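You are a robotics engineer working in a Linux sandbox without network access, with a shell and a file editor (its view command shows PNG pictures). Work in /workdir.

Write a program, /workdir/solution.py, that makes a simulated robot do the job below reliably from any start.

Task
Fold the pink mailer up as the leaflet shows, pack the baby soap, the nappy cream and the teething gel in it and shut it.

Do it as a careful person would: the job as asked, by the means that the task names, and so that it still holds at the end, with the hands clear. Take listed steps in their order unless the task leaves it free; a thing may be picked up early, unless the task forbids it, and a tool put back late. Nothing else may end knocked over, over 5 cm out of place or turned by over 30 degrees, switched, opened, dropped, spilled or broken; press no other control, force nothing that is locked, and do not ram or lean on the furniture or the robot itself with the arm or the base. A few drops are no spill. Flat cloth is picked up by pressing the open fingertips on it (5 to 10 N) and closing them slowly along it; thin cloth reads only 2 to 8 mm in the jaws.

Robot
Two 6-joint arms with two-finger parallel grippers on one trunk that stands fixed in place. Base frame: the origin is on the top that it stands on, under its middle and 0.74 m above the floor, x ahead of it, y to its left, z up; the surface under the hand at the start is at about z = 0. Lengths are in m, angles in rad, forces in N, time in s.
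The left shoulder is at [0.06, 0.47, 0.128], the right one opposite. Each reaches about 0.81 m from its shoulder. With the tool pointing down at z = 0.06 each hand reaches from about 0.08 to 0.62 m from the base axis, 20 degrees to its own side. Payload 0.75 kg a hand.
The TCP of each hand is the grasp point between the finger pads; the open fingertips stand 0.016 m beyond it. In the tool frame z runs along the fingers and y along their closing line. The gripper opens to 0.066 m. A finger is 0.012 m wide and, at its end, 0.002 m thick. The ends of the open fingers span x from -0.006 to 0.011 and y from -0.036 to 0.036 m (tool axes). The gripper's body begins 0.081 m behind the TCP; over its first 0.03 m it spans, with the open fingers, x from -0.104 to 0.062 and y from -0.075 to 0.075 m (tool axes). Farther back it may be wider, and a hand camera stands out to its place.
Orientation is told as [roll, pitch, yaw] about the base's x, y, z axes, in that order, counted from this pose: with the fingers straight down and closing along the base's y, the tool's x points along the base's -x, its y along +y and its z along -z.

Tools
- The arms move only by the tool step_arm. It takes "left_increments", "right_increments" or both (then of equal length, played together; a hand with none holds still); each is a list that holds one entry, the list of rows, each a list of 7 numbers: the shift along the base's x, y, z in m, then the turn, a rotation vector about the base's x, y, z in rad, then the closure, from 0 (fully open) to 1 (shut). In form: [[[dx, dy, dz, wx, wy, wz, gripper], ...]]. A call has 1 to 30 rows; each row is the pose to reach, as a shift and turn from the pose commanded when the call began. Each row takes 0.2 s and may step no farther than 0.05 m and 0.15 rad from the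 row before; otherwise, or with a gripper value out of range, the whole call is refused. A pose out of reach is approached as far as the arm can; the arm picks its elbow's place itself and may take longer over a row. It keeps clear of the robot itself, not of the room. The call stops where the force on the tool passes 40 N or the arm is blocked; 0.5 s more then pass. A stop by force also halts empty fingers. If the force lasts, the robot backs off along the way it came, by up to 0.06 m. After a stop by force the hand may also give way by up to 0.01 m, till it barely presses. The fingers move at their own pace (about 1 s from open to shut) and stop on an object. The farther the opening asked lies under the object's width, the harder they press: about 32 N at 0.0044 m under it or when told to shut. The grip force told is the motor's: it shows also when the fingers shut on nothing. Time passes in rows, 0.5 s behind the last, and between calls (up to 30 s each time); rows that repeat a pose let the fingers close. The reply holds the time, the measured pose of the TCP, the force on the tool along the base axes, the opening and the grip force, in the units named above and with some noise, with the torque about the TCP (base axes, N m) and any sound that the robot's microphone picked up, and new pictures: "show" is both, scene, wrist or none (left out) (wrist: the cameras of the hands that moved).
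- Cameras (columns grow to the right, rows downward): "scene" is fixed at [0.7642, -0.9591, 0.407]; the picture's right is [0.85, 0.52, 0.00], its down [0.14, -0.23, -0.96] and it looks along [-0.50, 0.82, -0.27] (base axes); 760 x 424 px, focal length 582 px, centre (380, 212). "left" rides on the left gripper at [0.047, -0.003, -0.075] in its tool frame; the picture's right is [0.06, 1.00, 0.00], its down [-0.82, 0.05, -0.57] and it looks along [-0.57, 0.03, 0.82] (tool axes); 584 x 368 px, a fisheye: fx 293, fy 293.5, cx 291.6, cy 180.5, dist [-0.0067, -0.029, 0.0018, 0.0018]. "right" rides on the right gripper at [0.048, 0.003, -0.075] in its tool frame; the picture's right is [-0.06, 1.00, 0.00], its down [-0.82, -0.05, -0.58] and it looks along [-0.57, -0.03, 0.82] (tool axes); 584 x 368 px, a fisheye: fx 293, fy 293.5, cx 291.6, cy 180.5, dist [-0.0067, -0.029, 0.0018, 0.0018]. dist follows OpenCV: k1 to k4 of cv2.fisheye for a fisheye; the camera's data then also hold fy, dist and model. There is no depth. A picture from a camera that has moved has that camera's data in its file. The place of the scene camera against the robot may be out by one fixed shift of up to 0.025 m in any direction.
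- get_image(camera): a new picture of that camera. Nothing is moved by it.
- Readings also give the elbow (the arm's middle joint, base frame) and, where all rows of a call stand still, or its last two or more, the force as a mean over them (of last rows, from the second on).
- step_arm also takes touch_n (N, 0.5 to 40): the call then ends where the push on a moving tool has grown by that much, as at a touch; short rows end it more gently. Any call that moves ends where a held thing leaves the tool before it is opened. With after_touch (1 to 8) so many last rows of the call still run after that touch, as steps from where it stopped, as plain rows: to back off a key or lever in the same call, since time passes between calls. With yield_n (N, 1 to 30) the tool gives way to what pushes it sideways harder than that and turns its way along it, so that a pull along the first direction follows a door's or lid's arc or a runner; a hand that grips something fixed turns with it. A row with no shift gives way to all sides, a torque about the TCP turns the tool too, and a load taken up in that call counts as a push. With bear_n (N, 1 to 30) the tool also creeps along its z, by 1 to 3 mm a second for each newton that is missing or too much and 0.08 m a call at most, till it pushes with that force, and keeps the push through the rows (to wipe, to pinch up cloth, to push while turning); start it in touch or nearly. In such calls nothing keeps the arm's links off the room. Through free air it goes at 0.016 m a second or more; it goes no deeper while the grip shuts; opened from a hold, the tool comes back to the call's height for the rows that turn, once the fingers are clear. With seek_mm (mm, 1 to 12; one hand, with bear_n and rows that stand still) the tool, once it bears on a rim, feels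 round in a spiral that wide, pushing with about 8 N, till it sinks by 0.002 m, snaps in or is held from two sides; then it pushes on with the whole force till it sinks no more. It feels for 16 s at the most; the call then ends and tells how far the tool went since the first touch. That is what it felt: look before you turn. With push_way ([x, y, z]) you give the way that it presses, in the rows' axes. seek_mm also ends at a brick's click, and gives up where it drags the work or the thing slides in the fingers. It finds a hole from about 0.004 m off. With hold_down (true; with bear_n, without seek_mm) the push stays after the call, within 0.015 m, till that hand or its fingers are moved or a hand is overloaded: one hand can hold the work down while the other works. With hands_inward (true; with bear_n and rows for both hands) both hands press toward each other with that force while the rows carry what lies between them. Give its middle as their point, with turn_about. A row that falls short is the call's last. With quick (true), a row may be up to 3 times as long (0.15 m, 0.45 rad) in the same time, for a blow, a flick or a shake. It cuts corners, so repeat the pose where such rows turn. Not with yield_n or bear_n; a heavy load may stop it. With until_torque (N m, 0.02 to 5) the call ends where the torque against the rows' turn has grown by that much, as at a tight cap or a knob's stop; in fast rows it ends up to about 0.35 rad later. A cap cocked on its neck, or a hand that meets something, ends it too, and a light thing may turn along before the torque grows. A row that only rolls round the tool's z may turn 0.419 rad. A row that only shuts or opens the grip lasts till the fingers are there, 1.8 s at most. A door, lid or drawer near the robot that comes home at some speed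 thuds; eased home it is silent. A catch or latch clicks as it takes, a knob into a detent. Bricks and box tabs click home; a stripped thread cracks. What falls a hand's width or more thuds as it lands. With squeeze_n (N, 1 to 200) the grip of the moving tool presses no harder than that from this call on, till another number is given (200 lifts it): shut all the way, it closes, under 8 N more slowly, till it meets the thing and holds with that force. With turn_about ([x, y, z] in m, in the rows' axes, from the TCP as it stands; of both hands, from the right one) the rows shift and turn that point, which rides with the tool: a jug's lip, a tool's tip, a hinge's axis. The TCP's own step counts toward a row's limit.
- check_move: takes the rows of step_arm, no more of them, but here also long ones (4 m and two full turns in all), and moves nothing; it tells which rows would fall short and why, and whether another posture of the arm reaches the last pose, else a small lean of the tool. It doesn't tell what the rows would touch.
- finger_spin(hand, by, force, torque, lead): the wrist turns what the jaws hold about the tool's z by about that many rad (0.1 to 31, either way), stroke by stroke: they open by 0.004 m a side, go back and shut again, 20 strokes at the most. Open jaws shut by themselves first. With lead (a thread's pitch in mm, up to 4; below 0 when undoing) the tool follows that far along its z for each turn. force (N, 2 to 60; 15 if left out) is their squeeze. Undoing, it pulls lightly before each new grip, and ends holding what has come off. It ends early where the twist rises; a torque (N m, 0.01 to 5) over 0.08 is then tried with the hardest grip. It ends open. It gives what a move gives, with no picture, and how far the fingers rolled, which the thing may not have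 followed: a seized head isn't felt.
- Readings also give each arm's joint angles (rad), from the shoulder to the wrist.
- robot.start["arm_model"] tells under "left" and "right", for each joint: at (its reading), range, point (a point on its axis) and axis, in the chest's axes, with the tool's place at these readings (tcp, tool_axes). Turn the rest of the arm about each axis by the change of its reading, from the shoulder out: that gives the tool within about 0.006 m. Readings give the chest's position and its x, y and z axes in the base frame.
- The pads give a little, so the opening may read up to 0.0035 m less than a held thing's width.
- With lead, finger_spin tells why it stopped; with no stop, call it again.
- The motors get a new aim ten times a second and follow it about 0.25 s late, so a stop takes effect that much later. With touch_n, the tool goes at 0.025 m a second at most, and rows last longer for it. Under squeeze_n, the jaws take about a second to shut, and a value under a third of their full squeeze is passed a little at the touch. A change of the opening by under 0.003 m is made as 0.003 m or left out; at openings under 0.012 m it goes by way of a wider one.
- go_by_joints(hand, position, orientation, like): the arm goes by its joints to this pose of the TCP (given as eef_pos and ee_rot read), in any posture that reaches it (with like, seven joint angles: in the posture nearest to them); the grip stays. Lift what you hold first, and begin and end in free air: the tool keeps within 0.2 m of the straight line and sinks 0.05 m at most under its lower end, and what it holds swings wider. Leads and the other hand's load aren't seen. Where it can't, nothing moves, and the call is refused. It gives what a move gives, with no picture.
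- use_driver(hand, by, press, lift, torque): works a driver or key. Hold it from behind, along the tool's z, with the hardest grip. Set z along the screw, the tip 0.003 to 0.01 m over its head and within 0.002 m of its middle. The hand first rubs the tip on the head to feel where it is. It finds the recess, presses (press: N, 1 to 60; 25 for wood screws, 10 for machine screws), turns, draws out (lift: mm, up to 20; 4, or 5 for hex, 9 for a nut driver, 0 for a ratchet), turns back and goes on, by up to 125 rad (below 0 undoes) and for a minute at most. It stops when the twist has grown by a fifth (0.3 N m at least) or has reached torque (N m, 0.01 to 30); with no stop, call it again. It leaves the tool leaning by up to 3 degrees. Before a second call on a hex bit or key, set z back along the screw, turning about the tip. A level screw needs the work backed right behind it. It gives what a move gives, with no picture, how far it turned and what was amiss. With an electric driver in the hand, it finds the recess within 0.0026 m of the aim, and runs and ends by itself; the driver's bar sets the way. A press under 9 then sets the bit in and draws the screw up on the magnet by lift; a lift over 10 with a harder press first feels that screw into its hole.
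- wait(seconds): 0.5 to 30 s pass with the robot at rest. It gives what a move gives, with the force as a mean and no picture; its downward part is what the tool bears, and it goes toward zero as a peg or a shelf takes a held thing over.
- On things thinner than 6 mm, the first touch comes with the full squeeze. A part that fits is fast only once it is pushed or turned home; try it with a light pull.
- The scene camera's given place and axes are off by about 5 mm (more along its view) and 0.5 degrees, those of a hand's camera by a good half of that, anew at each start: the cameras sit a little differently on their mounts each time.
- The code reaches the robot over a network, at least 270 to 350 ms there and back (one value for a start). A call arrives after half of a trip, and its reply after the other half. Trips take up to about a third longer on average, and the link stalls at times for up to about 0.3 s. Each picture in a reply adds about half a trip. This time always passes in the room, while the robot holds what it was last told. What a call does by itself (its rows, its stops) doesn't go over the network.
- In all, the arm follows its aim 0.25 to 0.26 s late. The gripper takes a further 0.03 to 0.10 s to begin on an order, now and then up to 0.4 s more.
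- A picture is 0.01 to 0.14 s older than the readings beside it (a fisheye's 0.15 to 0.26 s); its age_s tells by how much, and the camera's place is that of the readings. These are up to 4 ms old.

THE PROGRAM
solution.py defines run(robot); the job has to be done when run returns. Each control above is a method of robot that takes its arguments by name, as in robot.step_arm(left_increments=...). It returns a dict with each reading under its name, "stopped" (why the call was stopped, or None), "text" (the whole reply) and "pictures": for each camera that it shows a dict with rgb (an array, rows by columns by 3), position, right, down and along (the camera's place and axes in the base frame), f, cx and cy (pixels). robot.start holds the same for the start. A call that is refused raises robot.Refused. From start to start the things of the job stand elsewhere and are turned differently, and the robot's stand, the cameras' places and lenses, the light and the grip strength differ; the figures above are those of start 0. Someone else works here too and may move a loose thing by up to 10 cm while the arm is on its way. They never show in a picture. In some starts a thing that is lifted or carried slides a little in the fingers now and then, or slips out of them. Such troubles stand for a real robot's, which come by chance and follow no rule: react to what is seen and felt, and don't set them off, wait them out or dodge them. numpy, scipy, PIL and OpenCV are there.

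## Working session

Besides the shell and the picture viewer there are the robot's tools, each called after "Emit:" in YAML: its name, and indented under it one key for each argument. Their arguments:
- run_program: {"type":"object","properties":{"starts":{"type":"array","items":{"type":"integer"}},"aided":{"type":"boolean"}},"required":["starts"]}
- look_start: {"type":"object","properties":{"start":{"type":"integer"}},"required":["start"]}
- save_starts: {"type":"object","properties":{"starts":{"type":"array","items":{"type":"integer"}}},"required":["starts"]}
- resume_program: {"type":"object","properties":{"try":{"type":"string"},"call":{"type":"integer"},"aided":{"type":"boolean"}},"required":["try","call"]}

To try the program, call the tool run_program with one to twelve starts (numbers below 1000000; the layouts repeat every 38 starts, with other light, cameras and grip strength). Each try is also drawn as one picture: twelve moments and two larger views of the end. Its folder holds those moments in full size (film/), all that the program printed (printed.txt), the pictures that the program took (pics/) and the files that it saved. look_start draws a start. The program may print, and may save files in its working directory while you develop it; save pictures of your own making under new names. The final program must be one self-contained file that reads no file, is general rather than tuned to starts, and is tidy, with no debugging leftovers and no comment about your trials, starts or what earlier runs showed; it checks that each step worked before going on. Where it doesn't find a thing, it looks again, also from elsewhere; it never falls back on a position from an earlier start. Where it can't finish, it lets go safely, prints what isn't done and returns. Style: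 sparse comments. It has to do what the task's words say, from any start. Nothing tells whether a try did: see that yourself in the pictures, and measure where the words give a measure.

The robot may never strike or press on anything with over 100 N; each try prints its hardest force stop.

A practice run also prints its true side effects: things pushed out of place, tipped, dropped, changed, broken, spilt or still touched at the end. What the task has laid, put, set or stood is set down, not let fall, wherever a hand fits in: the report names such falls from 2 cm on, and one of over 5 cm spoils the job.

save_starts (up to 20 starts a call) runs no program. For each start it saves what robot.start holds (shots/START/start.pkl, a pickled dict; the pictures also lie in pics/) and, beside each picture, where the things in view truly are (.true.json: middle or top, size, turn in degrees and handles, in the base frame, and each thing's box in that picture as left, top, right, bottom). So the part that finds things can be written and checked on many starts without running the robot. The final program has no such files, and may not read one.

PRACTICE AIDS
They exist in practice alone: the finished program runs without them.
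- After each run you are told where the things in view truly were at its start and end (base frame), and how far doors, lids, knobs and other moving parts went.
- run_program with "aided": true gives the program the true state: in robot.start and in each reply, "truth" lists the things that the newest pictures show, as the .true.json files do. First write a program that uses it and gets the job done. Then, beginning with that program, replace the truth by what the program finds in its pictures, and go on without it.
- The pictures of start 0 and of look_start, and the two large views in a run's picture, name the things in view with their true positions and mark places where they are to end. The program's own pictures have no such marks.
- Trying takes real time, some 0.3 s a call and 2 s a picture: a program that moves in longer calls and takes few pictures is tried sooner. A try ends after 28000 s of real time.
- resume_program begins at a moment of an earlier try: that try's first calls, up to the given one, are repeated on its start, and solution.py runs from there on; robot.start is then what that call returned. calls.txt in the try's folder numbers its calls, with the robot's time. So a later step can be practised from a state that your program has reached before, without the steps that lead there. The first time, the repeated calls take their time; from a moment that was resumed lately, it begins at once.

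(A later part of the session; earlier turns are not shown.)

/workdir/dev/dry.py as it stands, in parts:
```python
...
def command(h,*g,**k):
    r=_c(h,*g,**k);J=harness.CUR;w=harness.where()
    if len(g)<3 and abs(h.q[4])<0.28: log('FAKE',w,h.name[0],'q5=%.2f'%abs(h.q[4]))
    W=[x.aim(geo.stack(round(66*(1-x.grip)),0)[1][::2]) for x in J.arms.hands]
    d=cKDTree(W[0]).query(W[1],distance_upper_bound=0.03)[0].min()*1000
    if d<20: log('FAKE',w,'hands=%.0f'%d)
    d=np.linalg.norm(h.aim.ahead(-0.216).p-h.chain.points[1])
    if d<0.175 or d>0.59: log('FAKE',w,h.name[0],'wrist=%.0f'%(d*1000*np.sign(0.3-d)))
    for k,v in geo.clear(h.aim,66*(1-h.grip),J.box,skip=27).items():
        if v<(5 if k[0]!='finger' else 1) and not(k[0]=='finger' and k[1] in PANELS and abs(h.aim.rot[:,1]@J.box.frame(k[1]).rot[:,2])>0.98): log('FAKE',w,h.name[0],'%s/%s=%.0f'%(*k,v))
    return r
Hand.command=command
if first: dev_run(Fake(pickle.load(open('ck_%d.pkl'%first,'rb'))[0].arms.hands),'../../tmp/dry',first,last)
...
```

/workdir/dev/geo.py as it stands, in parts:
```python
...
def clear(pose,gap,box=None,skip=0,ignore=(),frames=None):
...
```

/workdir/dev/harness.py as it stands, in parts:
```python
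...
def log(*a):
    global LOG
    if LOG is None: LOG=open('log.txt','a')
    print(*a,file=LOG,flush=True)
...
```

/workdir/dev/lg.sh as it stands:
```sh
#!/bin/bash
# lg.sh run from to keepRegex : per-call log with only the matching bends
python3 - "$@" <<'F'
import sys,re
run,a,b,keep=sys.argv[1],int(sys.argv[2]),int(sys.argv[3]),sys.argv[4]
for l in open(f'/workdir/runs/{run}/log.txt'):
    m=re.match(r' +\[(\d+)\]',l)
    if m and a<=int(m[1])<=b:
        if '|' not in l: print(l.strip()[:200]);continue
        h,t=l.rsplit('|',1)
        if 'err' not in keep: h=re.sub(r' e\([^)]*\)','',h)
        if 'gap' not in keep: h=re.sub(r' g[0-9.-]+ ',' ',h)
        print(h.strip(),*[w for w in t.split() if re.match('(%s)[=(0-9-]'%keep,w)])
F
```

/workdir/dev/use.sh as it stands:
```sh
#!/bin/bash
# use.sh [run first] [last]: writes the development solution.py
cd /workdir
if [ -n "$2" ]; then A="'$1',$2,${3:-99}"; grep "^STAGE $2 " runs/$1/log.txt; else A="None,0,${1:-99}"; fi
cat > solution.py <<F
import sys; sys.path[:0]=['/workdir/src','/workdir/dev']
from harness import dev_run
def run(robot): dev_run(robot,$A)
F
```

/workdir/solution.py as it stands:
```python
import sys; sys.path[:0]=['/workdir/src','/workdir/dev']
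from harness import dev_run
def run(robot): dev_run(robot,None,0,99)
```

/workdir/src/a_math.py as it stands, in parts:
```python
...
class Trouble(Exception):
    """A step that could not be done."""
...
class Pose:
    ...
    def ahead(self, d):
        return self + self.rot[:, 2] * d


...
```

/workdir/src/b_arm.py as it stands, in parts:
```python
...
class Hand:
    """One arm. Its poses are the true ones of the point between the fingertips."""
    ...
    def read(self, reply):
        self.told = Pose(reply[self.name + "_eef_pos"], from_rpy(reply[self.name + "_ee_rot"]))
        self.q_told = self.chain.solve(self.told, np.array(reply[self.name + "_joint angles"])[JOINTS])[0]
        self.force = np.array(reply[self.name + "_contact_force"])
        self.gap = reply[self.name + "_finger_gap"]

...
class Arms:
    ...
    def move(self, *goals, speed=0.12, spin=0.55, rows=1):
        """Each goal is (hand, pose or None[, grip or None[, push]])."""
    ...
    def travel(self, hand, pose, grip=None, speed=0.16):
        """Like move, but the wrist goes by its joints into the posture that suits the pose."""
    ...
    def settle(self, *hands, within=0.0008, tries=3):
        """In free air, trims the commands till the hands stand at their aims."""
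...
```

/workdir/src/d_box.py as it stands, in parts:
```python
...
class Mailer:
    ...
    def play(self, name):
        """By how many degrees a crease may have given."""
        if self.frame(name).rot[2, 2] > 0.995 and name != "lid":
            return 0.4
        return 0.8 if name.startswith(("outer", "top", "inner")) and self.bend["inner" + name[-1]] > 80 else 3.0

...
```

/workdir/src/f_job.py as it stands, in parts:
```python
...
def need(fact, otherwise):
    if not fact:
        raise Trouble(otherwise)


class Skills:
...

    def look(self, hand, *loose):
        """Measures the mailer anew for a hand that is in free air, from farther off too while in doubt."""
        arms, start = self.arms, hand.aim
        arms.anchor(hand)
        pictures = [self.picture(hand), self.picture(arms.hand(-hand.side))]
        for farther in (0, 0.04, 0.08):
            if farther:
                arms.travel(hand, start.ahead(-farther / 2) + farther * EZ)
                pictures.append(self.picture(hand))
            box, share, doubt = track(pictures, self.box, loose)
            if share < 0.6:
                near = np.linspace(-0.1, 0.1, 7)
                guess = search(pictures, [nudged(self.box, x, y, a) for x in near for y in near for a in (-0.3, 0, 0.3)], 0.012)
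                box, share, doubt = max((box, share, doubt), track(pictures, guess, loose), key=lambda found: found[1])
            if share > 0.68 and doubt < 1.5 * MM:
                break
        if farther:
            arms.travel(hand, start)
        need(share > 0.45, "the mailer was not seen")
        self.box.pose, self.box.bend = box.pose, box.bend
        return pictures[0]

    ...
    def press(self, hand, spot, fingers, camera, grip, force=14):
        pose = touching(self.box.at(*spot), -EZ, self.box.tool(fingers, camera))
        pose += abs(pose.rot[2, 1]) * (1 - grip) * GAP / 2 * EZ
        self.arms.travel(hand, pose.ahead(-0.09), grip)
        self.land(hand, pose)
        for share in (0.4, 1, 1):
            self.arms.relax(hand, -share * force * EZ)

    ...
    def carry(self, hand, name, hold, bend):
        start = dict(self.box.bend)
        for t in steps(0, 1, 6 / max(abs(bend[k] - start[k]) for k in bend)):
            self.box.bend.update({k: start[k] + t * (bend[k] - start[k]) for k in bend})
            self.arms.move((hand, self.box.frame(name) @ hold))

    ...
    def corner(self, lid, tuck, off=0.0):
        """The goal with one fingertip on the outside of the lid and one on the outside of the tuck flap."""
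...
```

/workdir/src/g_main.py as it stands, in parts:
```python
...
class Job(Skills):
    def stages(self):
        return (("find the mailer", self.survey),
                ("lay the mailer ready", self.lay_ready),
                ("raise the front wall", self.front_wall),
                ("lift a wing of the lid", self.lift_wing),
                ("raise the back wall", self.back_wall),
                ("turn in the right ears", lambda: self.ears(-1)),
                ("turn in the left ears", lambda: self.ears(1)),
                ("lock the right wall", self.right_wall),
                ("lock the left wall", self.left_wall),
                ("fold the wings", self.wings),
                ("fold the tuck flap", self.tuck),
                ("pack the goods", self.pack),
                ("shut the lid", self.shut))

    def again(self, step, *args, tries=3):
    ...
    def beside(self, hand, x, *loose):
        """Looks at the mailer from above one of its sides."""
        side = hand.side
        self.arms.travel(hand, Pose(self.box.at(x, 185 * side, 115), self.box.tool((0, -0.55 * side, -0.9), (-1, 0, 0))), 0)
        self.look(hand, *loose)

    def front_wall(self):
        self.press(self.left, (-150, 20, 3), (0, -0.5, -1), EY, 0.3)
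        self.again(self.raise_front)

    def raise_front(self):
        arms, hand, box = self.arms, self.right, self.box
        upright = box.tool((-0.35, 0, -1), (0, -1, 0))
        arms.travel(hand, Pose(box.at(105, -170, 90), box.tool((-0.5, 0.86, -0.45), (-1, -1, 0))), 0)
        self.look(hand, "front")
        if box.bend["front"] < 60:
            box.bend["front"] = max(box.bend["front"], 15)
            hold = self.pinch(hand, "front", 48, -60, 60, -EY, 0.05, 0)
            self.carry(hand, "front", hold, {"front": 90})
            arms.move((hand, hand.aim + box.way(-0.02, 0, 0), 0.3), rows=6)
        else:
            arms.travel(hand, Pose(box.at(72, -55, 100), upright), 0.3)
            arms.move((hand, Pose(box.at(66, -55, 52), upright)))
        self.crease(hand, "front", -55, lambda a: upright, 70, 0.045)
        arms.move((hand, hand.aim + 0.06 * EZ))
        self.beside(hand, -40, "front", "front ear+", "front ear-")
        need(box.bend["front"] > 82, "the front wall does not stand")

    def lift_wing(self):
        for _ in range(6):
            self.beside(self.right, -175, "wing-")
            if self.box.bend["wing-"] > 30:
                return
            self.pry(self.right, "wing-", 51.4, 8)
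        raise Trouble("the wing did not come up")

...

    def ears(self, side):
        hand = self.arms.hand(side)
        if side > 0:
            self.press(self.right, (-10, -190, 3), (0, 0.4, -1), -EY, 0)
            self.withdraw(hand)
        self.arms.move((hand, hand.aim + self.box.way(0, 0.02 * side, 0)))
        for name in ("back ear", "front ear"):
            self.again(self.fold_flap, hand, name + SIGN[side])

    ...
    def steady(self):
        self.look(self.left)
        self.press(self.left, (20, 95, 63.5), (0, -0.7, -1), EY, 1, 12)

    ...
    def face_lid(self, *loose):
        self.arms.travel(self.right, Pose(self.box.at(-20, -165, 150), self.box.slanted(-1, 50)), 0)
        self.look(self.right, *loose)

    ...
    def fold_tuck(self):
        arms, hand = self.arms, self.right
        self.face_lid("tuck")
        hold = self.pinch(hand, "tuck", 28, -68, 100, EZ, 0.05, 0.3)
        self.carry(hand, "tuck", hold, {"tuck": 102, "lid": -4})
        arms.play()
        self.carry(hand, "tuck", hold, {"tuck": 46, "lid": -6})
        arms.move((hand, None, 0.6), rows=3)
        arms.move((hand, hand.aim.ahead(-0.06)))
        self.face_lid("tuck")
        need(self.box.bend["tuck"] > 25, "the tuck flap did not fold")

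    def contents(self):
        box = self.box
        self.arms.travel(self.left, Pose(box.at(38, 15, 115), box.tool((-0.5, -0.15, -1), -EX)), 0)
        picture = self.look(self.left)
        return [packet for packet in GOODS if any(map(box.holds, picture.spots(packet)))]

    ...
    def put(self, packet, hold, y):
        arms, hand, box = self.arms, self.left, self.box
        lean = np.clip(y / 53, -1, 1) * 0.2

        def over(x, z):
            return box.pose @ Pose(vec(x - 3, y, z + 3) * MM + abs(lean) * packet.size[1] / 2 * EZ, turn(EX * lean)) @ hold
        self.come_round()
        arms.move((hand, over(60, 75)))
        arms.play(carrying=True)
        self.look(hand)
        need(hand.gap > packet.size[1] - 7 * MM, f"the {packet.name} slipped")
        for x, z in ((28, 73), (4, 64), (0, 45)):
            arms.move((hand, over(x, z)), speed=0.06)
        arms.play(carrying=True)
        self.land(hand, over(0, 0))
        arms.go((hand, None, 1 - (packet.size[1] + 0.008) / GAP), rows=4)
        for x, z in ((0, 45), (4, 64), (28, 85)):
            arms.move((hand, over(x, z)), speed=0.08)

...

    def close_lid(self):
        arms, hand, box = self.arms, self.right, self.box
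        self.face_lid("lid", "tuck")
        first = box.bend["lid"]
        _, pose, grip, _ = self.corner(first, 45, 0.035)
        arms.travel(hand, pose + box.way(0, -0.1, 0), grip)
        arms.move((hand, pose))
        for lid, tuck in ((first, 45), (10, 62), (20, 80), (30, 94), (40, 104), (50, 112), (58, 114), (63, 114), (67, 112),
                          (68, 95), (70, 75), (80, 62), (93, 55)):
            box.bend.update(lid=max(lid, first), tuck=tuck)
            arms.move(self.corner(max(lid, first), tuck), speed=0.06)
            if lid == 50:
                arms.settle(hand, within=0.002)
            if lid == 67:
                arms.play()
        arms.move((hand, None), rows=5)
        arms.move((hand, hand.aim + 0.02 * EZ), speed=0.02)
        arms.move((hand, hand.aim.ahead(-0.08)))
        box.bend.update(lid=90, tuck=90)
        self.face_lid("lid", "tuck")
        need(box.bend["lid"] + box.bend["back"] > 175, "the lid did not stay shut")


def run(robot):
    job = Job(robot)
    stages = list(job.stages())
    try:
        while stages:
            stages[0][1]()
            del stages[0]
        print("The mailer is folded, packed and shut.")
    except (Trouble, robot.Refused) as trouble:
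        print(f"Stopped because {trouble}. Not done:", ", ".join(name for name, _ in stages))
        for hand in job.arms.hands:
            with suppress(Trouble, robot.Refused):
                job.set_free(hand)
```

```bash
cd /workdir && bash dev/lg.sh 053_start7 158 180 'box|F|y|gap|err' | cut -c1-120; bash dev/lg.sh 053_start2 160 184 'box|F|y|gap|err' | grep -v 'land\|look\|picture'| cut -c1-120;  bash dev/lg.sh 053_start7 204 204 ''; grep '^   \[204' runs/053_start7/log.txt
```

```text
[158] land:63 l@(-150,20,6) e(1,0,2) F(1,0,4) g46.6 box(298,-95,2) y11.7
[159] land:65 l@(-150,20,6) e(0,0,0) F(0,1,2) g46.6 box(298,-95,2) y11.7
[160] press:75 l@(-150,20,6) e(0,0,0) F(1,-2,7) g46.6 box(298,-95,2) y11.7
[161] press:75 l@(-150,20,6) e(0,0,0) F(-1,-6,12) g46.6 box(298,-95,2) y11.7
[162] press:75 l@(-150,20,6) e(0,0,0) F(1,-7,12) g46.6 box(298,-95,2) y11.7
[163] look:36 r@(105,-167,90) e(-1,0,0) F(-4,1,1) g66.0 box(298,-95,2) y11.7
[166] pinch:146 r@(103,-60,14) e(-2,-1,0) F(4,1,-2) g66.0 box(298,-95,2) y11.8
[167] pinch:146 r@(104,-59,14) e(-1,0,0) F(2,0,-2) g66.0 box(298,-95,2) y11.8
[168] pinch:147 r@(104,-58,14) e(-1,1,0) F(2,1,0) g2.7 box(298,-94,4) y11.8 F=9
[170] crease:172 r@(27,-57,47) e(13,-12,1) F(11,1,2) g46.9 box(291,-105,10) y8.3 F=101
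[171] crease:175 r@(29,-57,47) e(1,0,0) F(6,2,2) g46.6 box(290,-105,10) y7.9 F=98
[172] crease:175 r@(30,-57,46) e(1,0,0) F(5,0,2) g46.2 box(290,-106,10) y7.9 F=97
[173] crease:175 r@(30,-57,43) e(-1,-2,-3) F(8,1,3) g46.6 box(290,-107,8) y7.5 F=98
[174] crease:175 r@(29,-57,35) e(-3,-4,-8) F(8,1,3) g46.6 box(289,-110,4) y6.6 F=105
[175] crease:175 r@(24,-58,27) e(-7,-3,-8) F(5,-1,8) g45.9 box(287,-112,2) y5.9 F=124
[176] crease:178 r@(23,-57,26) e(-1,0,-1) F(6,1,8) g45.9 box(287,-112,2) y5.9 F=128
[177] look:36 r@(-7,-172,115) e(0,0,0) F(4,1,0) g66.0 box(287,-111,2) y6.2 F=67
[180] look:36 r@(105,-169,91) e(-2,0,1) F(-3,1,0) g66.0 box(287,-111,2) y6.2 F=67
[160] press:75 l@(-150,21,3) e(0,0,0) F(0,-1,14) g46.2 box(306,-93,2) y11.1
[161] press:75 l@(-150,21,3) e(0,0,0) F(0,-3,13) g46.2 box(306,-93,2) y11.1
[167] pinch:146 r@(105,-55,14) e(0,0,0) F(5,1,-2) g66.1 box(306,-93,2) y10.9
[168] pinch:147 r@(104,-56,15) e(0,1,1) F(2,0,0) g2.5 box(306,-92,3) y11.3 F=10
[170] crease:172 r@(19,-54,47) e(10,-9,1) F(10,2,1) g44.8 box(302,-100,11) y8.8 F=123
[171] crease:175 r@(18,-55,47) e(-1,0,0) F(2,1,0) g44.5 box(302,-100,6) y9.0 F=121
[172] crease:175 r@(18,-55,47) e(0,0,0) F(5,2,1) g44.5 box(302,-100,6) y9.0 F=120
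[173] crease:175 r@(16,-55,44) e(-2,0,-2) F(6,2,2) g44.5 box(302,-100,5) y9.0 F=125
[174] crease:175 r@(11,-56,38) e(-6,-1,-6) F(7,1,3) g44.8 box(302,-100,2) y8.7 F=135
[175] crease:175 r@(9,-56,35) e(-2,0,-3) F(11,3,16) g44.5 box(302,-100,2) y8.7 F=139
[176] crease:175 r@(8,-57,34) e(-1,0,-1) F(9,1,16) g44.5 box(302,-100,2) y8.7 F=142
[177] crease:175 r@(7,-57,33) e(-1,0,-1) F(11,2,17) g44.5 box(302,-100,2) y8.7 F=144
[178] crease:175 r@(6,-57,32) e(0,0,-1) F(11,2,17) g44.5 box(302,-100,2) y8.7 F=146
[179] crease:175 r@(6,-57,31) e(-1,0,-1) F(11,2,16) g44.5 box(302,-100,2) y8.7 F=147
[180] crease:175 r@(5,-56,31) e(0,0,-1) F(11,2,16) g44.5 box(302,-100,2) y8.7 F=148
[181] crease:178 r@(5,-56,31) e(0,0,0) F(7,2,10) g44.5 box(302,-100,2) y8.7 F=148
[204] right hand out of reach, approached as far as the arm can: row 7 (row 7: the arm would meet the robot's body; short by 0.004 m and 0.0 rad)
[204] land:59 r@(-176,-128,40) F(1,-1,1)
   [204] right hand out of reach, approached as far as the arm can: row 7 (row 7: the arm would meet the robot's body; short by 0.004 m and 0.0 rad)
```

```bash
cd /workdir && python3 - <<'F'
p='src/f_job.py';s=open(p).read()
s=s.replace('def look(self, hand, *loose):','def look(self, hand, *loose, views=(0, 0.04, 0.08)):').replace('for farther in (0, 0.04, 0.08):','for farther in views:')
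open(p,'w').write(s)
p='src/g_main.py';s=open(p).read()
s=s.replace('''                ("raise the front wall", self.front_wall),
                ("lift a wing of the lid", self.lift_wing),
                ("raise the back wall", self.back_wall),
''','''                ("lift a wing of the lid", self.lift_wing),
                ("raise the back wall", self.back_wall),
                ("raise the front wall", lambda: self.again(self.raise_front)),
''')
a=s.index('    def front_wall(');b=s.index('    def raise_front(');c=s.index('    def lift_wing(');d=s.index('    def ears(')
s=s[:a]+s[c:d]+s[b:c]+s[d:]
s=s.replace('''    def lift_wing(self):
''','''    def lift_wing(self):
        self.press(self.left, (-150, 20, 3), (0, -0.5, -1), EY, 0.3)
''')
s=s.replace('''        self.beside(hand, -40, "front", "front ear+", "front ear-")''','''        self.beside(hand, 0, "front", "front ear+", "front ear-")''')
s=s.replace('''        self.look(hand)
        need(hand.gap''','''        self.look(hand, views=[0])
        need(hand.gap''')
s=s.replace('picture = self.look(self.left)','picture = self.look(self.left, views=[0])')
s=s.replace('self.press(self.left, (20, 95, 63.5), (0, -0.7, -1), EY, 1, 12)','self.press(self.left, (10, 95, 63.5), (0, -0.8, -1), EY, 0, 20)')
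a=s.index('    def close_lid(');b=s.index('\n\ndef run(')
s=s[:a]+'''    def close_lid(self):
        arms, hand, box = self.arms, self.right, self.box

        def follow(*path):
            for lid, tuck in path:
                box.bend.update(lid=lid, tuck=tuck)
                arms.move(self.corner(lid, tuck), speed=0.06)
            arms.play()
        self.face_lid("lid", "tuck")
        if box.bend["lid"] > 15:
            self.fold_tuck()
        _, pose, grip, _ = self.corner(box.bend["lid"], 45, 0.035)
        arms.travel(hand, pose + box.way(0, -0.1, 0), grip)
        arms.move((hand, pose))
        follow((box.bend["lid"], 45), (12, 64), (20, 80), (30, 94), (40, 104), (50, 112))
        for _ in range(3):
            arms.settle(hand, within=0.002)
            follow((58, 114), (63, 114), (67, 112))
            if hand.now.p[2] < hand.aim.p[2] + 4 * MM:
                break
            box.pose += box.way(-4 * MM, 0, 0)
            follow((58, 114), (52, 113))
        else:
            follow((45, 90), (42, 60))
            arms.go((hand, hand.aim.ahead(-0.08)))
            raise Trouble("the tuck flap did not go in")
        follow((68, 95), (70, 75), (80, 62), (93, 55))
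        arms.move((hand, hand.aim + 0.02 * EZ), speed=0.02)
        arms.move((hand, hand.aim.ahead(-0.08)))
        box.bend.update(lid=90, tuck=90)
        self.face_lid("lid", "tuck")
        need(box.bend["lid"] + box.bend["back"] > 175, "the lid did not stay shut")
'''+s[b:]
s=s.replace('''        self.carry(hand, "tuck", hold, {"tuck": 102, "lid": -4})
        arms.play()
        self.carry(hand, "tuck", hold, {"tuck": 46, "lid": -6})
''','''        if self.box.bend["lid"] > 15:
            self.carry(hand, "tuck", hold, {"tuck": 60, "lid": -18})
        self.carry(hand, "tuck", hold, {"tuck": 102, "lid": -4})
        arms.play()
        self.carry(hand, "tuck", hold, {"tuck": 46, "lid": -6})
''').replace('''        self.face_lid("tuck")
        need(''','''        self.face_lid("lid", "tuck")
        need(''')
open(p,'w').write(s)
F
python3 dev/dry.py 1 12 | cut -c1-420 | grep -v '^LOOK\|^FIND\|flap:\|roll:\|shift:\|pry:'
```

```text
STAGE 1 lay the mailer ready call 38 clicks 0
STAGE 2 lift a wing of the lid call 52 clicks 0
STAGE 3 raise the back wall call 89 clicks 0
    pinch:144 r wrist=165; pinch:145 r wrist=161; pinch:147 r wrist=161
STAGE 4 raise the front wall call 131 clicks 0
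STAGE 5 turn in the right ears call 160 clicks 0
STAGE 6 turn in the left ears call 172 clicks 0
STAGE 7 lock the right wall call 191 clicks 0
STAGE 8 lock the left wall call 212 clicks 0
STAGE 9 fold the wings call 233 clicks 0
STAGE 10 fold the tuck flap call 263 clicks 0
STAGE 11 pack the goods call 277 clicks 0
STAGE 12 shut the lid call 341 clicks 0
    follow:384 r finger/tuck=1
DONE
```

```bash
cd /workdir && python3 - <<'F'
p='dev/dry.py';s=open(p).read()
s=s.replace('''    return r
Hand.command''','''    o=J.arms.hand(-h.side)
    for k,v in geo.clear(o.aim,66*(1-o.grip),J.box,skip=12).items():
        if v<6: log('FAKE',w.split(':')[0],'still',o.name[0],'%s/%s=%.0f'%(*k,v))
    return r
if os.environ.get('RETRY'):
    _s=Job.close_lid
    def cl(s): s.box.bend.update(lid=47,tuck=58);_s(s)
    Job.close_lid=cl
Hand.command''')
open(p,'w').write(s)
F
python3 dev/dry.py 3 12 | cut -c1-2420 | tr ';' '\n' | grep 'still' | grep -v 'top-\|inner-\|outer-'; RETRY=1 python3 dev/dry.py 12 12 | cut -c1-500
```

```text
    side_wall still l finger/front ear+=3
    lift_side still l finger/front ear+=3
 side_wall still l finger/front ear+=3
    roll still l finger/front ear+=3
 withdraw still r finger/front ear-=0
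 withdraw still r finger/back ear-=0
 right_wall still r finger/front ear-=0
 right_wall still r finger/back ear-=0
 right_wall still 
 side_wall still r finger/front ear-=0
 side_wall still r finger/back ear-=2
    lift_side still r finger/front ear-=0
 lift_side still r finger/back ear-=2
 side_wall still r finger/front ear-=0
 side_wall still r finger/back ear-=2
    roll still r finger/front ear-=0
 roll still r finger/back ear-=2
 let_go still r finger/front ear-=0
 let_go still r finger/back ear-=2
 seat still r finger/front ear-=0
 seat still r finger/back ear-=2
    fold_flap still r finger/front ear-=0
 fold_flap still r finger/back ear-=2
    flap still r finger/front ear-=0
 flap still r finger/back ear-=1
 wings still r finger/front ear-=0
 wings still r finger/back ear-=1
 stand_by still r finger/front ear-=0
 stand_by still r finger/back ear-=1
    press still r finger/front ear-=0
 press still r finger/back ear-=1
 let_go still l finger/wing+=5
 seat still l finger/wing+=5
 fold_flap still l finger/wing+=5
 follow still l finger/wing+=5
STAGE 12 shut the lid call 341 clicks 0
LOOK[345] steady l 0.92 0.8 (253,19) y-1
    face_lid still l finger/wing+=4
LOOK[352] close_lid r 0.83 0.7 (253,18) 
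    face_lid still l finger/wing+=5
LOOK[355] fold_tuck r 0.85 0.7 (253,17) 
LOOK[363] fold_tuck r 0.91 0.7 (253,16) 
    follow:384 r finger/tuck=1
LOOK[372] close_lid r 0.88 0.7 (253,16) 
DONE
```

```bash
cd /workdir && sed -i 's/self.press(self.left, (10, 95, 63.5), (0, -0.8, -1), EY, 0, 20)/self.press(self.left, (17, 95, 63.5), (0, -0.8, -1), EY, 0.2, 20)/' src/g_main.py && cat > dev/sum.sh <<'F'
#!/bin/bash
# sum.sh RUNPREFIX : one line per start with the calls per stage and troubles
cd /workdir
for d in runs/$1*; do python3 - $d <<'P'
import sys,re
L=open(sys.argv[1]+'/log.txt').read().split('\n');out=[]
for l in L:
    if l.startswith('STAGE'): m=re.match(r'STAGE (\d+).*call (\d+) clicks (\d+)',l);out.append('%s@%s'%(m[1],m[2]));c=m[3]
    elif l.startswith(('TROUBLE','FAILED','DONE')): out.append('<'+l.replace('TROUBLE ','').replace('need:18 ','')[:70]+'>')
    elif l.startswith('   [') and 'heard: click' not in l: out.append('{'+l.strip()[:50]+'}')
r=[]
for o in out:
    if not r or re.sub(r'\d','',o)!=re.sub(r'\d','',r[-1]) or '@' in o: r.append(o)
print(sys.argv[1][5:],'clicks',c,' '.join(r)[:900])
P
done
F
bash dev/use.sh
```

```text
(no output)
```

Emit:
run_program:
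  starts: [2,7,20,31]
  aided: true

```text
start 2: the program ran to its end; ended at 494 s after 309 calls; force stops 1, the hardest at 40 N; side effects: gift box right inner is still touched; picture: runs/054_start2/film.png
truly, at the start (base frame, m): pink mailer middle [0.207, -0.085, 0.002], turned 78.0 degrees; baby soap middle [0.199, 0.261, 0.014], turned 85.0 degrees; pink mailer inside top [0.203, -0.085, 0.003], turned 78.0 degrees; nappy cream middle [0.117, 0.268, 0.014], turned 85.0 degrees; teething gel middle [0.038, 0.276, 0.013], turned 85.0 degrees; gift tray middle [0.117, 0.268, 0.006], turned 85.0 degrees; pink mailer left front ear middle [0.266, -0.221, 0.002], turned to -0.0 degrees (shut 90.0, open 0.0); pink mailer left inner wall middle [0.166, -0.277, 0.002], turned to 0.0 degrees (shut 90.0, open 0.0); pink mailer left wall top middle [0.173, -0.245, 0.002], turned to 0.0 degrees (shut 90.0, open 0.0); pink mailer right inner wall middle [0.248, 0.106, 0.002], turned to 0.0 degrees (shut 90.0, open 0.0); pink mailer left outer wall middle [0.18, -0.212, 0.002], turned to -0.0 degrees (shut 90.0, open 0.0); pink mailer right wall top middle [0.241, 0.074, 0.002], turned to 0.0 degrees (shut 90.0, open 0.0); pink mailer front wall middle [0.292, -0.104, 0.002], turned to 0.0 degrees (shut 90.0, open 0.0); pink mailer right outer wall middle [0.234, 0.041, 0.002], turned to -0.0 degrees (shut 90.0, open 0.0)
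truly, at the end (base frame, m): pink mailer middle [0.221, -0.105, 0.002], turned 78.0 degrees; baby soap middle [0.199, 0.261, 0.014], turned 85.0 degrees; pink mailer inside top [0.217, -0.104, 0.003], turned 78.0 degrees; nappy cream middle [0.117, 0.268, 0.014], turned 85.0 degrees; pink mailer right inner wall middle [0.263, 0.087, 0.002], turned to 0.3 degrees (shut 90.0, open 0.0); pink mailer right wall top middle [0.256, 0.054, 0.002], turned to -0.2 degrees (shut 90.0, open 0.0); pink mailer left front ear middle [0.272, -0.239, 0.02], turned to 0.0 degrees (shut 90.0, open 0.0); pink mailer right outer wall middle [0.248, 0.021, 0.002], turned to -0.1 degrees (shut 90.0, open 0.0); pink mailer front wall middle [0.299, -0.122, 0.02], turned to 38.1 degrees (shut 90.0, open 0.0); pink mailer right back ear middle [0.181, 0.025, 0.031], turned to -21.5 degrees (shut 90.0, open 0.0); pink mailer right front ear middle [0.324, -0.005, 0.02], turned to -0.5 degrees (shut 90.0, open 0.0); pink mailer left outer wall middle [0.193, -0.231, 0.002], turned to 0.1 degrees (shut 90.0, open 0.0); pink mailer right lid wing middle [0.186, 0.015, 0.118], turned to 0.1 degrees (shut 90.0, open 0.0); pink mailer left wall top middle [0.186, -0.264, 0.002], turned to 0.3 degrees (shut 90.0, open 0.0); pink mailer left inner wall middle [0.179, -0.296, 0.002], turned to 0.1 degrees (shut 90.0, open 0.0); pink mailer left back ear middle [0.13, -0.206, 0.03], turned to -21.5 degrees (shut 90.0, open 0.0)
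truly, parts that move: pink mailer left front ear turns from 90 (shut) to 0 (open) degrees: -0 at the start, -0 to 0.1 on the way, 0 at the end; pink mailer left inner wall turns from 90 (shut) to 0 (open) degrees: 0 at the start, 0 to 0.2 on the way, 0.1 at the end; pink mailer left wall top turns from 90 (shut) to 0 (open) degrees: 0 at the start, 0 to 0.3 on the way, 0.3 at the end; pink mailer right inner wall turns from 90 (shut) to 0 (open) degrees: 0 at the start, 0 to 0.9 on the way, 0.3 at the end; pink mailer left outer wall turns from 90 (shut) to 0 (open) degrees: -0 at the start, -0.1 to 0.6 on the way, 0.1 at the end; pink mailer right wall top turns from 90 (shut) to 0 (open) degrees: 0 at the start, -0.4 to 1 on the way, -0.2 at the end; pink mailer front wall turns from 90 (shut) to 0 (open) degrees: 0 at the start, 0 to 69.8 on the way, 38.1 at the end; pink mailer right outer wall turns from 90 (shut) to 0 (open) degrees: -0 at the start, -2 to 2.3 on the way, -0.1 at the end

start 7: the program ran to its end; ended at 484 s after 314 calls; force stops 1, the hardest at 40 N; side effects: gift box right inner is still touched; picture: runs/054_start7/film.png
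truly, at the start (base frame, m): pink mailer middle [0.184, -0.09, 0.002], turned 111.0 degrees; baby soap middle [0.203, 0.294, 0.014], turned 115.0 degrees; pink mailer inside top [0.18, -0.091, 0.003], turned 111.0 degrees; nappy cream middle [0.128, 0.26, 0.014], turned 115.0 degrees; teething gel middle [0.056, 0.227, 0.013], turned 115.0 degrees; pink mailer left inner wall middle [0.253, -0.273, 0.002], turned to 0.0 degrees (shut 90.0, open 0.0); pink mailer left wall top middle [0.242, -0.242, 0.002], turned to 0.0 degrees (shut 90.0, open 0.0); gift tray middle [0.128, 0.26, 0.006], turned 115.0 degrees; pink mailer left outer wall middle [0.23, -0.21, 0.002], turned to -0.0 degrees (shut 90.0, open 0.0); pink mailer left front ear middle [0.307, -0.171, 0.002], turned to -0.0 degrees (shut 90.0, open 0.0); pink mailer left back ear middle [0.146, -0.232, 0.002], turned to 0.0 degrees (shut 90.0, open 0.0); pink mailer right front ear middle [0.221, 0.053, 0.002], turned to -0.0 degrees (shut 90.0, open 0.0); pink mailer right inner wall middle [0.114, 0.094, 0.002], turned to 0.0 degrees (shut 90.0, open 0.0); pink mailer left lid wing middle [0.061, -0.253, 0.002], turned to 0.0 degrees (shut 90.0, open 0.0)
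truly, at the end (base frame, m): pink mailer middle [0.196, -0.106, 0.002], turned 74.0 degrees; baby soap middle [0.203, 0.294, 0.014], turned 115.0 degrees; pink mailer inside top [0.193, -0.105, 0.003], turned 74.0 degrees; nappy cream middle [0.128, 0.26, 0.014], turned 115.0 degrees; teething gel middle [0.056, 0.227, 0.013], turned 115.0 degrees; pink mailer right inner wall middle [0.251, 0.082, 0.002], turned to 0.3 degrees (shut 90.0, open 0.0); pink mailer right wall top middle [0.242, 0.05, 0.002], turned to -0.3 degrees (shut 90.0, open 0.0); pink mailer left front ear middle [0.239, -0.243, 0.02], turned to 0.0 degrees (shut 90.0, open 0.0); pink mailer right outer wall middle [0.232, 0.018, 0.002], turned to -0.0 degrees (shut 90.0, open 0.0); pink mailer front wall middle [0.273, -0.128, 0.021], turned to 39.0 degrees (shut 90.0, open 0.0); pink mailer right back ear middle [0.166, 0.026, 0.03], turned to -17.4 degrees (shut 90.0, open 0.0); pink mailer right front ear middle [0.306, -0.013, 0.02], turned to 0.2 degrees (shut 90.0, open 0.0); pink mailer left outer wall middle [0.16, -0.23, 0.002], turned to 0.7 degrees (shut 90.0, open 0.0); pink mailer left wall top middle [0.151, -0.262, 0.002], turned to -0.4 degrees (shut 90.0, open 0.0); pink mailer right lid wing middle [0.166, 0.017, 0.118], turned to 0.1 degrees (shut 90.0, open 0.0); pink mailer left inner wall middle [0.142, -0.294, 0.002], turned to -0.4 degrees (shut 90.0, open 0.0)
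truly, parts that move: pink mailer left inner wall turns from 90 (shut) to 0 (open) degrees: 0 at the start, -0.4 to 0 on the way, -0.4 at the end; pink mailer left wall top turns from 90 (shut) to 0 (open) degrees: 0 at the start, -0.4 to 0.2 on the way, -0.4 at the end; pink mailer left outer wall turns from 90 (shut) to 0 (open) degrees: -0 at the start, -0 to 0.7 on the way, 0.7 at the end; pink mailer left front ear turns from 90 (shut) to 0 (open) degrees: -0 at the start, -0 to 0.1 on the way, 0 at the end; pink mailer left back ear turns from 90 (shut) to 0 (open) degrees: 0 at the start, -40 to 0.1 on the way, -17.4 at the end; pink mailer right front ear turns from 90 (shut) to 0 (open) degrees: -0 at the start, -0 to 0.8 on the way, 0.2 at the end; pink mailer right inner wall turns from 90 (shut) to 0 (open) degrees: 0 at the start, 0 to 0.8 on the way, 0.3 at the end; pink mailer left lid wing turns from 90 (shut) to 0 (open) degrees: 0 at the start, -30 to 56.2 on the way, -0.6 at the end

start 20: the program ran to its end; ended at 399 s after 239 calls; force stops 1, the hardest at 40 N; side effects: gift box right side is still touched; picture: runs/054_start20/film.png
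truly, at the start (base frame, m): pink mailer middle [0.191, -0.054, 0.002], turned 65.0 degrees; baby soap middle [0.204, 0.25, 0.014], turned 93.0 degrees; pink mailer inside top [0.187, -0.052, 0.003], turned 65.0 degrees; nappy cream middle [0.122, 0.246, 0.014], turned 93.0 degrees; teething gel middle [0.042, 0.241, 0.013], turned 93.0 degrees; pink mailer left front ear middle [0.217, -0.199, 0.002], turned to -0.0 degrees (shut 90.0, open 0.0); gift tray middle [0.122, 0.246, 0.006], turned 93.0 degrees; pink mailer left inner wall middle [0.106, -0.231, 0.002], turned to 0.0 degrees (shut 90.0, open 0.0); pink mailer left wall top middle [0.121, -0.201, 0.002], turned to 0.0 degrees (shut 90.0, open 0.0); pink mailer right inner wall middle [0.275, 0.123, 0.002], turned to 0.0 degrees (shut 90.0, open 0.0); pink mailer left outer wall middle [0.135, -0.171, 0.002], turned to -0.0 degrees (shut 90.0, open 0.0); pink mailer front wall middle [0.269, -0.092, 0.002], turned to 0.0 degrees (shut 90.0, open 0.0)
truly, at the end (base frame, m): pink mailer middle [0.425, 0.022, 0.001], turned 128.0 degrees; baby soap middle [0.204, 0.25, 0.014], turned 93.0 degrees; pink mailer inside top [0.422, 0.02, 0.003], turned 128.0 degrees; nappy cream middle [0.122, 0.246, 0.014], turned 93.0 degrees; teething gel middle [0.042, 0.241, 0.013], turned 93.0 degrees; pink mailer right back ear middle [0.291, 0.069, 0.025], turned to -10.9 degrees (shut 90.0, open 0.0); pink mailer right wall top middle [0.325, 0.151, 0.002], turned to 1.1 degrees (shut 90.0, open 0.0); pink mailer right outer wall middle [0.345, 0.124, 0.002], turned to -2.2 degrees (shut 90.0, open 0.0); pink mailer right inner wall middle [0.304, 0.177, 0.002], turned to 1.1 degrees (shut 90.0, open 0.0);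 pink mailer right lid wing middle [0.244, 0.019, 0.041], turned to -1.4 degrees (shut 90.0, open 0.0); pink mailer right front ear middle [0.418, 0.169, 0.005], turned to 3.1 degrees (shut 90.0, open 0.0); pink mailer back wall middle [0.367, -0.023, 0.027], turned to 56.0 degrees (shut 90.0, open 0.0); pink mailer lid middle [0.311, -0.067, 0.04], turned to -68.3 degrees (shut 90.0, open 0.0); pink mailer left lid wing middle [0.378, -0.15, 0.027], turned to -29.5 degrees (shut 90.0, open 0.0); pink mailer tuck flap middle [0.248, -0.116, 0.023], turned to 1.2 degrees (shut 90.0, open 0.0); gift tray middle [0.122, 0.246, 0.006], turned 93.0 degrees
truly, parts that move: pink mailer left front ear turns from 90 (shut) to 0 (open) degrees: -0 at the start, -0 to 0.1 on the way, 0.1 at the end; pink mailer left inner wall turns from 90 (shut) to 0 (open) degrees: 0 at the start, 0 to 0.1 on the way, 0.1 at the end; pink mailer left wall top turns from 90 (shut) to 0 (open) degrees: 0 at the start, 0 to 0.3 on the way, 0.3 at the end; pink mailer right inner wall turns from 90 (shut) to 0 (open) degrees: 0 at the start, 0 to 2.9 on the way, 1.1 at the end; pink mailer left outer wall turns from 90 (shut) to 0 (open) degrees: -0 at the start, -0 to 0.7 on the way, 0.3 at the end; pink mailer front wall turns from 90 (shut) to 0 (open) degrees: 0 at the start, 0 to 0.1 on the way, -0 at the end; pink mailer right wall top turns from 90 (shut) to 0 (open) degrees: 0 at the start, -0.8 to 4.9 on the way, 1.1 at the end; pink mailer right outer wall turns from 90 (shut) to 0 (open) degrees: -0 at the start, -14.3 to 24.9 on the way, -2.2 at the end

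start 31: the program ran to its end; ended at 542 s after 321 calls; force stops 0; side effects: gift box right inner is still touched; picture: runs/054_start31/film.png
truly, at the start (base frame, m): pink mailer middle [0.193, -0.059, 0.002], turned 128.0 degrees; baby soap middle [0.162, 0.242, 0.014], turned 91.0 degrees; pink mailer inside top [0.19, -0.061, 0.003], turned 128.0 degrees; nappy cream middle [0.08, 0.24, 0.014], turned 91.0 degrees; teething gel middle [0.0, 0.238, 0.013], turned 91.0 degrees; pink mailer left inner wall middle [0.314, -0.213, 0.002], turned to 0.0 degrees (shut 90.0, open 0.0); pink mailer left wall top middle [0.293, -0.187, 0.002], turned to 0.0 degrees (shut 90.0, open 0.0); pink mailer left back ear middle [0.199, -0.206, 0.002], turned to 0.0 degrees (shut 90.0, open 0.0); pink mailer left outer wall middle [0.272, -0.16, 0.002], turned to -0.0 degrees (shut 90.0, open 0.0); pink mailer left lid wing middle [0.124, -0.252, 0.002], turned to 0.0 degrees (shut 90.0, open 0.0); gift tray middle [0.08, 0.24, 0.006], turned 91.0 degrees; pink mailer left front ear middle [0.334, -0.1, 0.002], turned to -0.0 degrees (shut 90.0, open 0.0); pink mailer right front ear middle [0.186, 0.088, 0.002], turned to -0.0 degrees (shut 90.0, open 0.0)
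truly, at the end (base frame, m): pink mailer middle [0.194, -0.101, 0.002], turned 74.0 degrees; baby soap middle [0.162, 0.242, 0.014], turned 91.0 degrees; pink mailer inside top [0.19, -0.1, 0.003], turned 74.0 degrees; nappy cream middle [0.08, 0.24, 0.014], turned 91.0 degrees; teething gel middle [0.0, 0.238, 0.013], turned 91.0 degrees; pink mailer right inner wall middle [0.247, 0.087, 0.002], turned to 0.4 degrees (shut 90.0, open 0.0); pink mailer right wall top middle [0.238, 0.055, 0.002], turned to -0.2 degrees (shut 90.0, open 0.0); pink mailer right outer wall middle [0.229, 0.023, 0.002], turned to -0.2 degrees (shut 90.0, open 0.0); pink mailer right back ear middle [0.163, 0.031, 0.03], turned to -12.5 degrees (shut 90.0, open 0.0); pink mailer right front ear middle [0.302, -0.008, 0.02], turned to -0.0 degrees (shut 90.0, open 0.0); pink mailer left front ear middle [0.237, -0.238, 0.02], turned to -0.0 degrees (shut 90.0, open 0.0); pink mailer right lid wing middle [0.156, 0.023, 0.118], turned to 0.1 degrees (shut 90.0, open 0.0); pink mailer left wall top middle [0.149, -0.258, 0.002], turned to 0.1 degrees (shut 90.0, open 0.0); pink mailer left inner wall middle [0.14, -0.29, 0.002], turned to 0.0 degrees (shut 90.0, open 0.0); pink mailer left outer wall middle [0.158, -0.225, 0.002], turned to 0.1 degrees (shut 90.0, open 0.0); pink mailer left lid wing middle [0.096, -0.187, 0.117], turned to -1.4 degrees (shut 90.0, open 0.0)
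truly, parts that move: pink mailer left inner wall turns from 90 (shut) to 0 (open) degrees: 0 at the start, 0 to 0 on the way, 0 at the end; pink mailer left wall top turns from 90 (shut) to 0 (open) degrees: 0 at the start, 0 to 0.2 on the way, 0.1 at the end; pink mailer left back ear turns from 90 (shut) to 0 (open) degrees: 0 at the start, -31.2 to 0.1 on the way, -12.6 at the end; pink mailer left outer wall turns from 90 (shut) to 0 (open) degrees: -0 at the start, -0.1 to 0.2 on the way, 0.1 at the end; pink mailer left lid wing turns from 90 (shut) to 0 (open) degrees: 0 at the start, -30.4 to 53 on the way, -1.4 at the end; pink mailer left front ear turns from 90 (shut) to 0 (open) degrees: -0 at the start, -0 to 0.1 on the way, -0 at the end; pink mailer right front ear turns from 90 (shut) to 0 (open) degrees: -0 at the start, -0.2 to 1.1 on the way, -0 at the end; pink mailer front wall turns from 90 (shut) to 0 (open) degrees: 0 at the start, 0 to 70.5 on the way, 67.9 at the end
```

```bash
cd /workdir && bash dev/sum.sh 054; n=$(grep '^STAGE 4' runs/054_start2/log.txt | sed 's/.*call \([0-9]*\).*/\1/'); bash dev/lg.sh 054_start2 $n $((n+14)) 'box|F|y|gap|err' | cut -c1-120; grep -A12 'STAGE 4' runs/054_start2/log.txt | grep LOOK;  bash dev/lg.sh 054_start20 215 240 'box|B|w-|y|gap|err' | cut -c1-120 | tail -14; grep LOOK runs/054_start20/log.txt | tail -3
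```

```text
054_start2 clicks 0 0@0 1@38 2@137 3@210 4@263 <the front wall does not stand> {[308] stops so far: 1, the hardest at 40 N} {[308] stopped in row 2 (right hand): the force on } <pinch:146 a move was stopped (stopped in row 2 (right hand): the force> <FAILED raise the front wall >
054_start20 clicks 0 0@0 1@38 2@102 3@169 <the back wall does not stand> {[215] stops so far: 1, the hardest at 40 N} {[215] stopped in row 9 (left hand): the force on t} <crease:172 a move was stopped (stopped in row 9 (left hand): the force> {[216] stops so far: 1, the hardest at 40 N} <the mailer was not seen> {[238] stops so far: 1, the hardest at 40 N} <FAILED raise the back wall >
054_start31 clicks 0 0@0 1@38 2@146 3@220 4@264 <the front wall does not stand> <FAILED raise the front wall >
054_start7 clicks 0 0@0 1@38 2@152 3@223 4@273 <the front wall does not stand> {[313] stops so far: 1, the hardest at 40 N} {[313] stopped in row 2 (right hand): the force on } <pinch:146 a move was stopped (stopped in row 2 (right hand): the force> <FAILED raise the front wall >
[264] look:36 r@(105,-167,91) e(-2,0,1) F(-4,1,0) g66.1 box(313,-92,2) y12.0
[267] pinch:146 r@(103,-54,12) e(-2,1,-2) F(6,0,-3) g66.1 box(313,-92,2) y12.1
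[268] pinch:146 r@(104,-55,14) e(-1,1,0) F(0,-1,-2) g66.1 box(313,-92,2) y12.1
[269] pinch:146 r@(106,-55,15) e(1,0,1) F(1,0,-2) g66.1 box(313,-92,2) y12.1
[270] pinch:146 r@(106,-56,15) e(1,0,1) F(-4,-1,0) g66.1 box(313,-92,2) y12.1
[271] pinch:147 r@(105,-57,15) e(1,0,1) F(-1,0,-1) g2.5 box(313,-91,3) y12.5 F=12
[273] crease:172 r@(54,-47,45) e(5,-5,-2) F(7,2,-2) g46.2 box(275,-102,2) y2.0 F=66
[274] crease:175 r@(54,-47,44) e(-2,0,-1) F(3,1,1) g46.2 box(273,-103,2) y1.7 F=65
[275] crease:175 r@(53,-48,41) e(-2,-2,-3) F(3,2,1) g46.2 box(272,-103,2) y1.2 F=65
[276] crease:175 r@(51,-49,37) e(-5,-2,-4) F(2,0,1) g46.2 box(270,-103,2) y0.7 F=65
[277] crease:175 r@(46,-49,28) e(-9,-2,-9) F(2,0,1) g46.2 box(266,-104,2) y-0.2 F=66
LOOK[266] raise_front r 0.90 0.9 (311,-88) y12.8 F=0 err(1.4,3.2,0.8) 
[227] stops so far: 1, the hardest at 40 N
[227] crease:175 r@(-127,-82,32) e(-1,-6,-3) F(1,2,3) g0.0 box(428,13,-1) y40.2 B=51 w-=-16
[228] stops so far: 1, the hardest at 40 N
[228] crease:178 r@(-127,-85,32) e(0,-3,0) F(0,0,0) g0.0 box(428,13,-1) y40.2 B=51 w-=-16
[229] stops so far: 1, the hardest at 40 N
[230] stops so far: 1, the hardest at 40 N
[230] look:36 r@(-293,-132,122) e(2,2,7) F(-2,0,0) g66.0 box(425,22,1) y38.0 B=56 w-=-30
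[231] stops so far: 1, the hardest at 40 N
[234] stops so far: 1, the hardest at 40 N
[234] picture:30 r@(-299,-143,173) e(1,0,1) F(0,0,-1) g66.0 box(425,22,1) y38.0 B=56 w-=-30
[236] stops so far: 1, the hardest at 40 N
[236] picture:30 r@(-303,-152,228) e(1,1,-1) F(0,0,-1) g66.0 box(425,22,1) y38.0 B=56
[238] stops so far: 1, the hardest at 40 N
[238] again:40 r@(-294,-135,114) e(1,-1,-1) F(0,0,1) g66.0 box(425,22,1) y38.0 B=56 w-=-30
LOOK[235] crease_back r 0.02 3.6 (331,47) y-1.1 B=82 be+=-8 be-=0 err(-55.4,74.4,-39.1) w+=4/-1 B=82/56 lid=-4/-68 w-=1/-30
LOOK[237] crease_back r 0.09 1.3 (371,-40) y18.4 B=38 be+=10 be-=26 err(-77.3,-18.8,-19.7) be+=10/-11 w+=4/-1 B=38/56 lid=-3/-68 tuck=-7/1
LOOK[237] crease_back r 0.03 1.4 (330,46) y-1.5 B=88 be+=5 be-=-40 err(-56.3,73.7,-39.5) be+=5/-11 w+=4/-1 B=88/56 lid=-4/-68 tuck=-7/1
```

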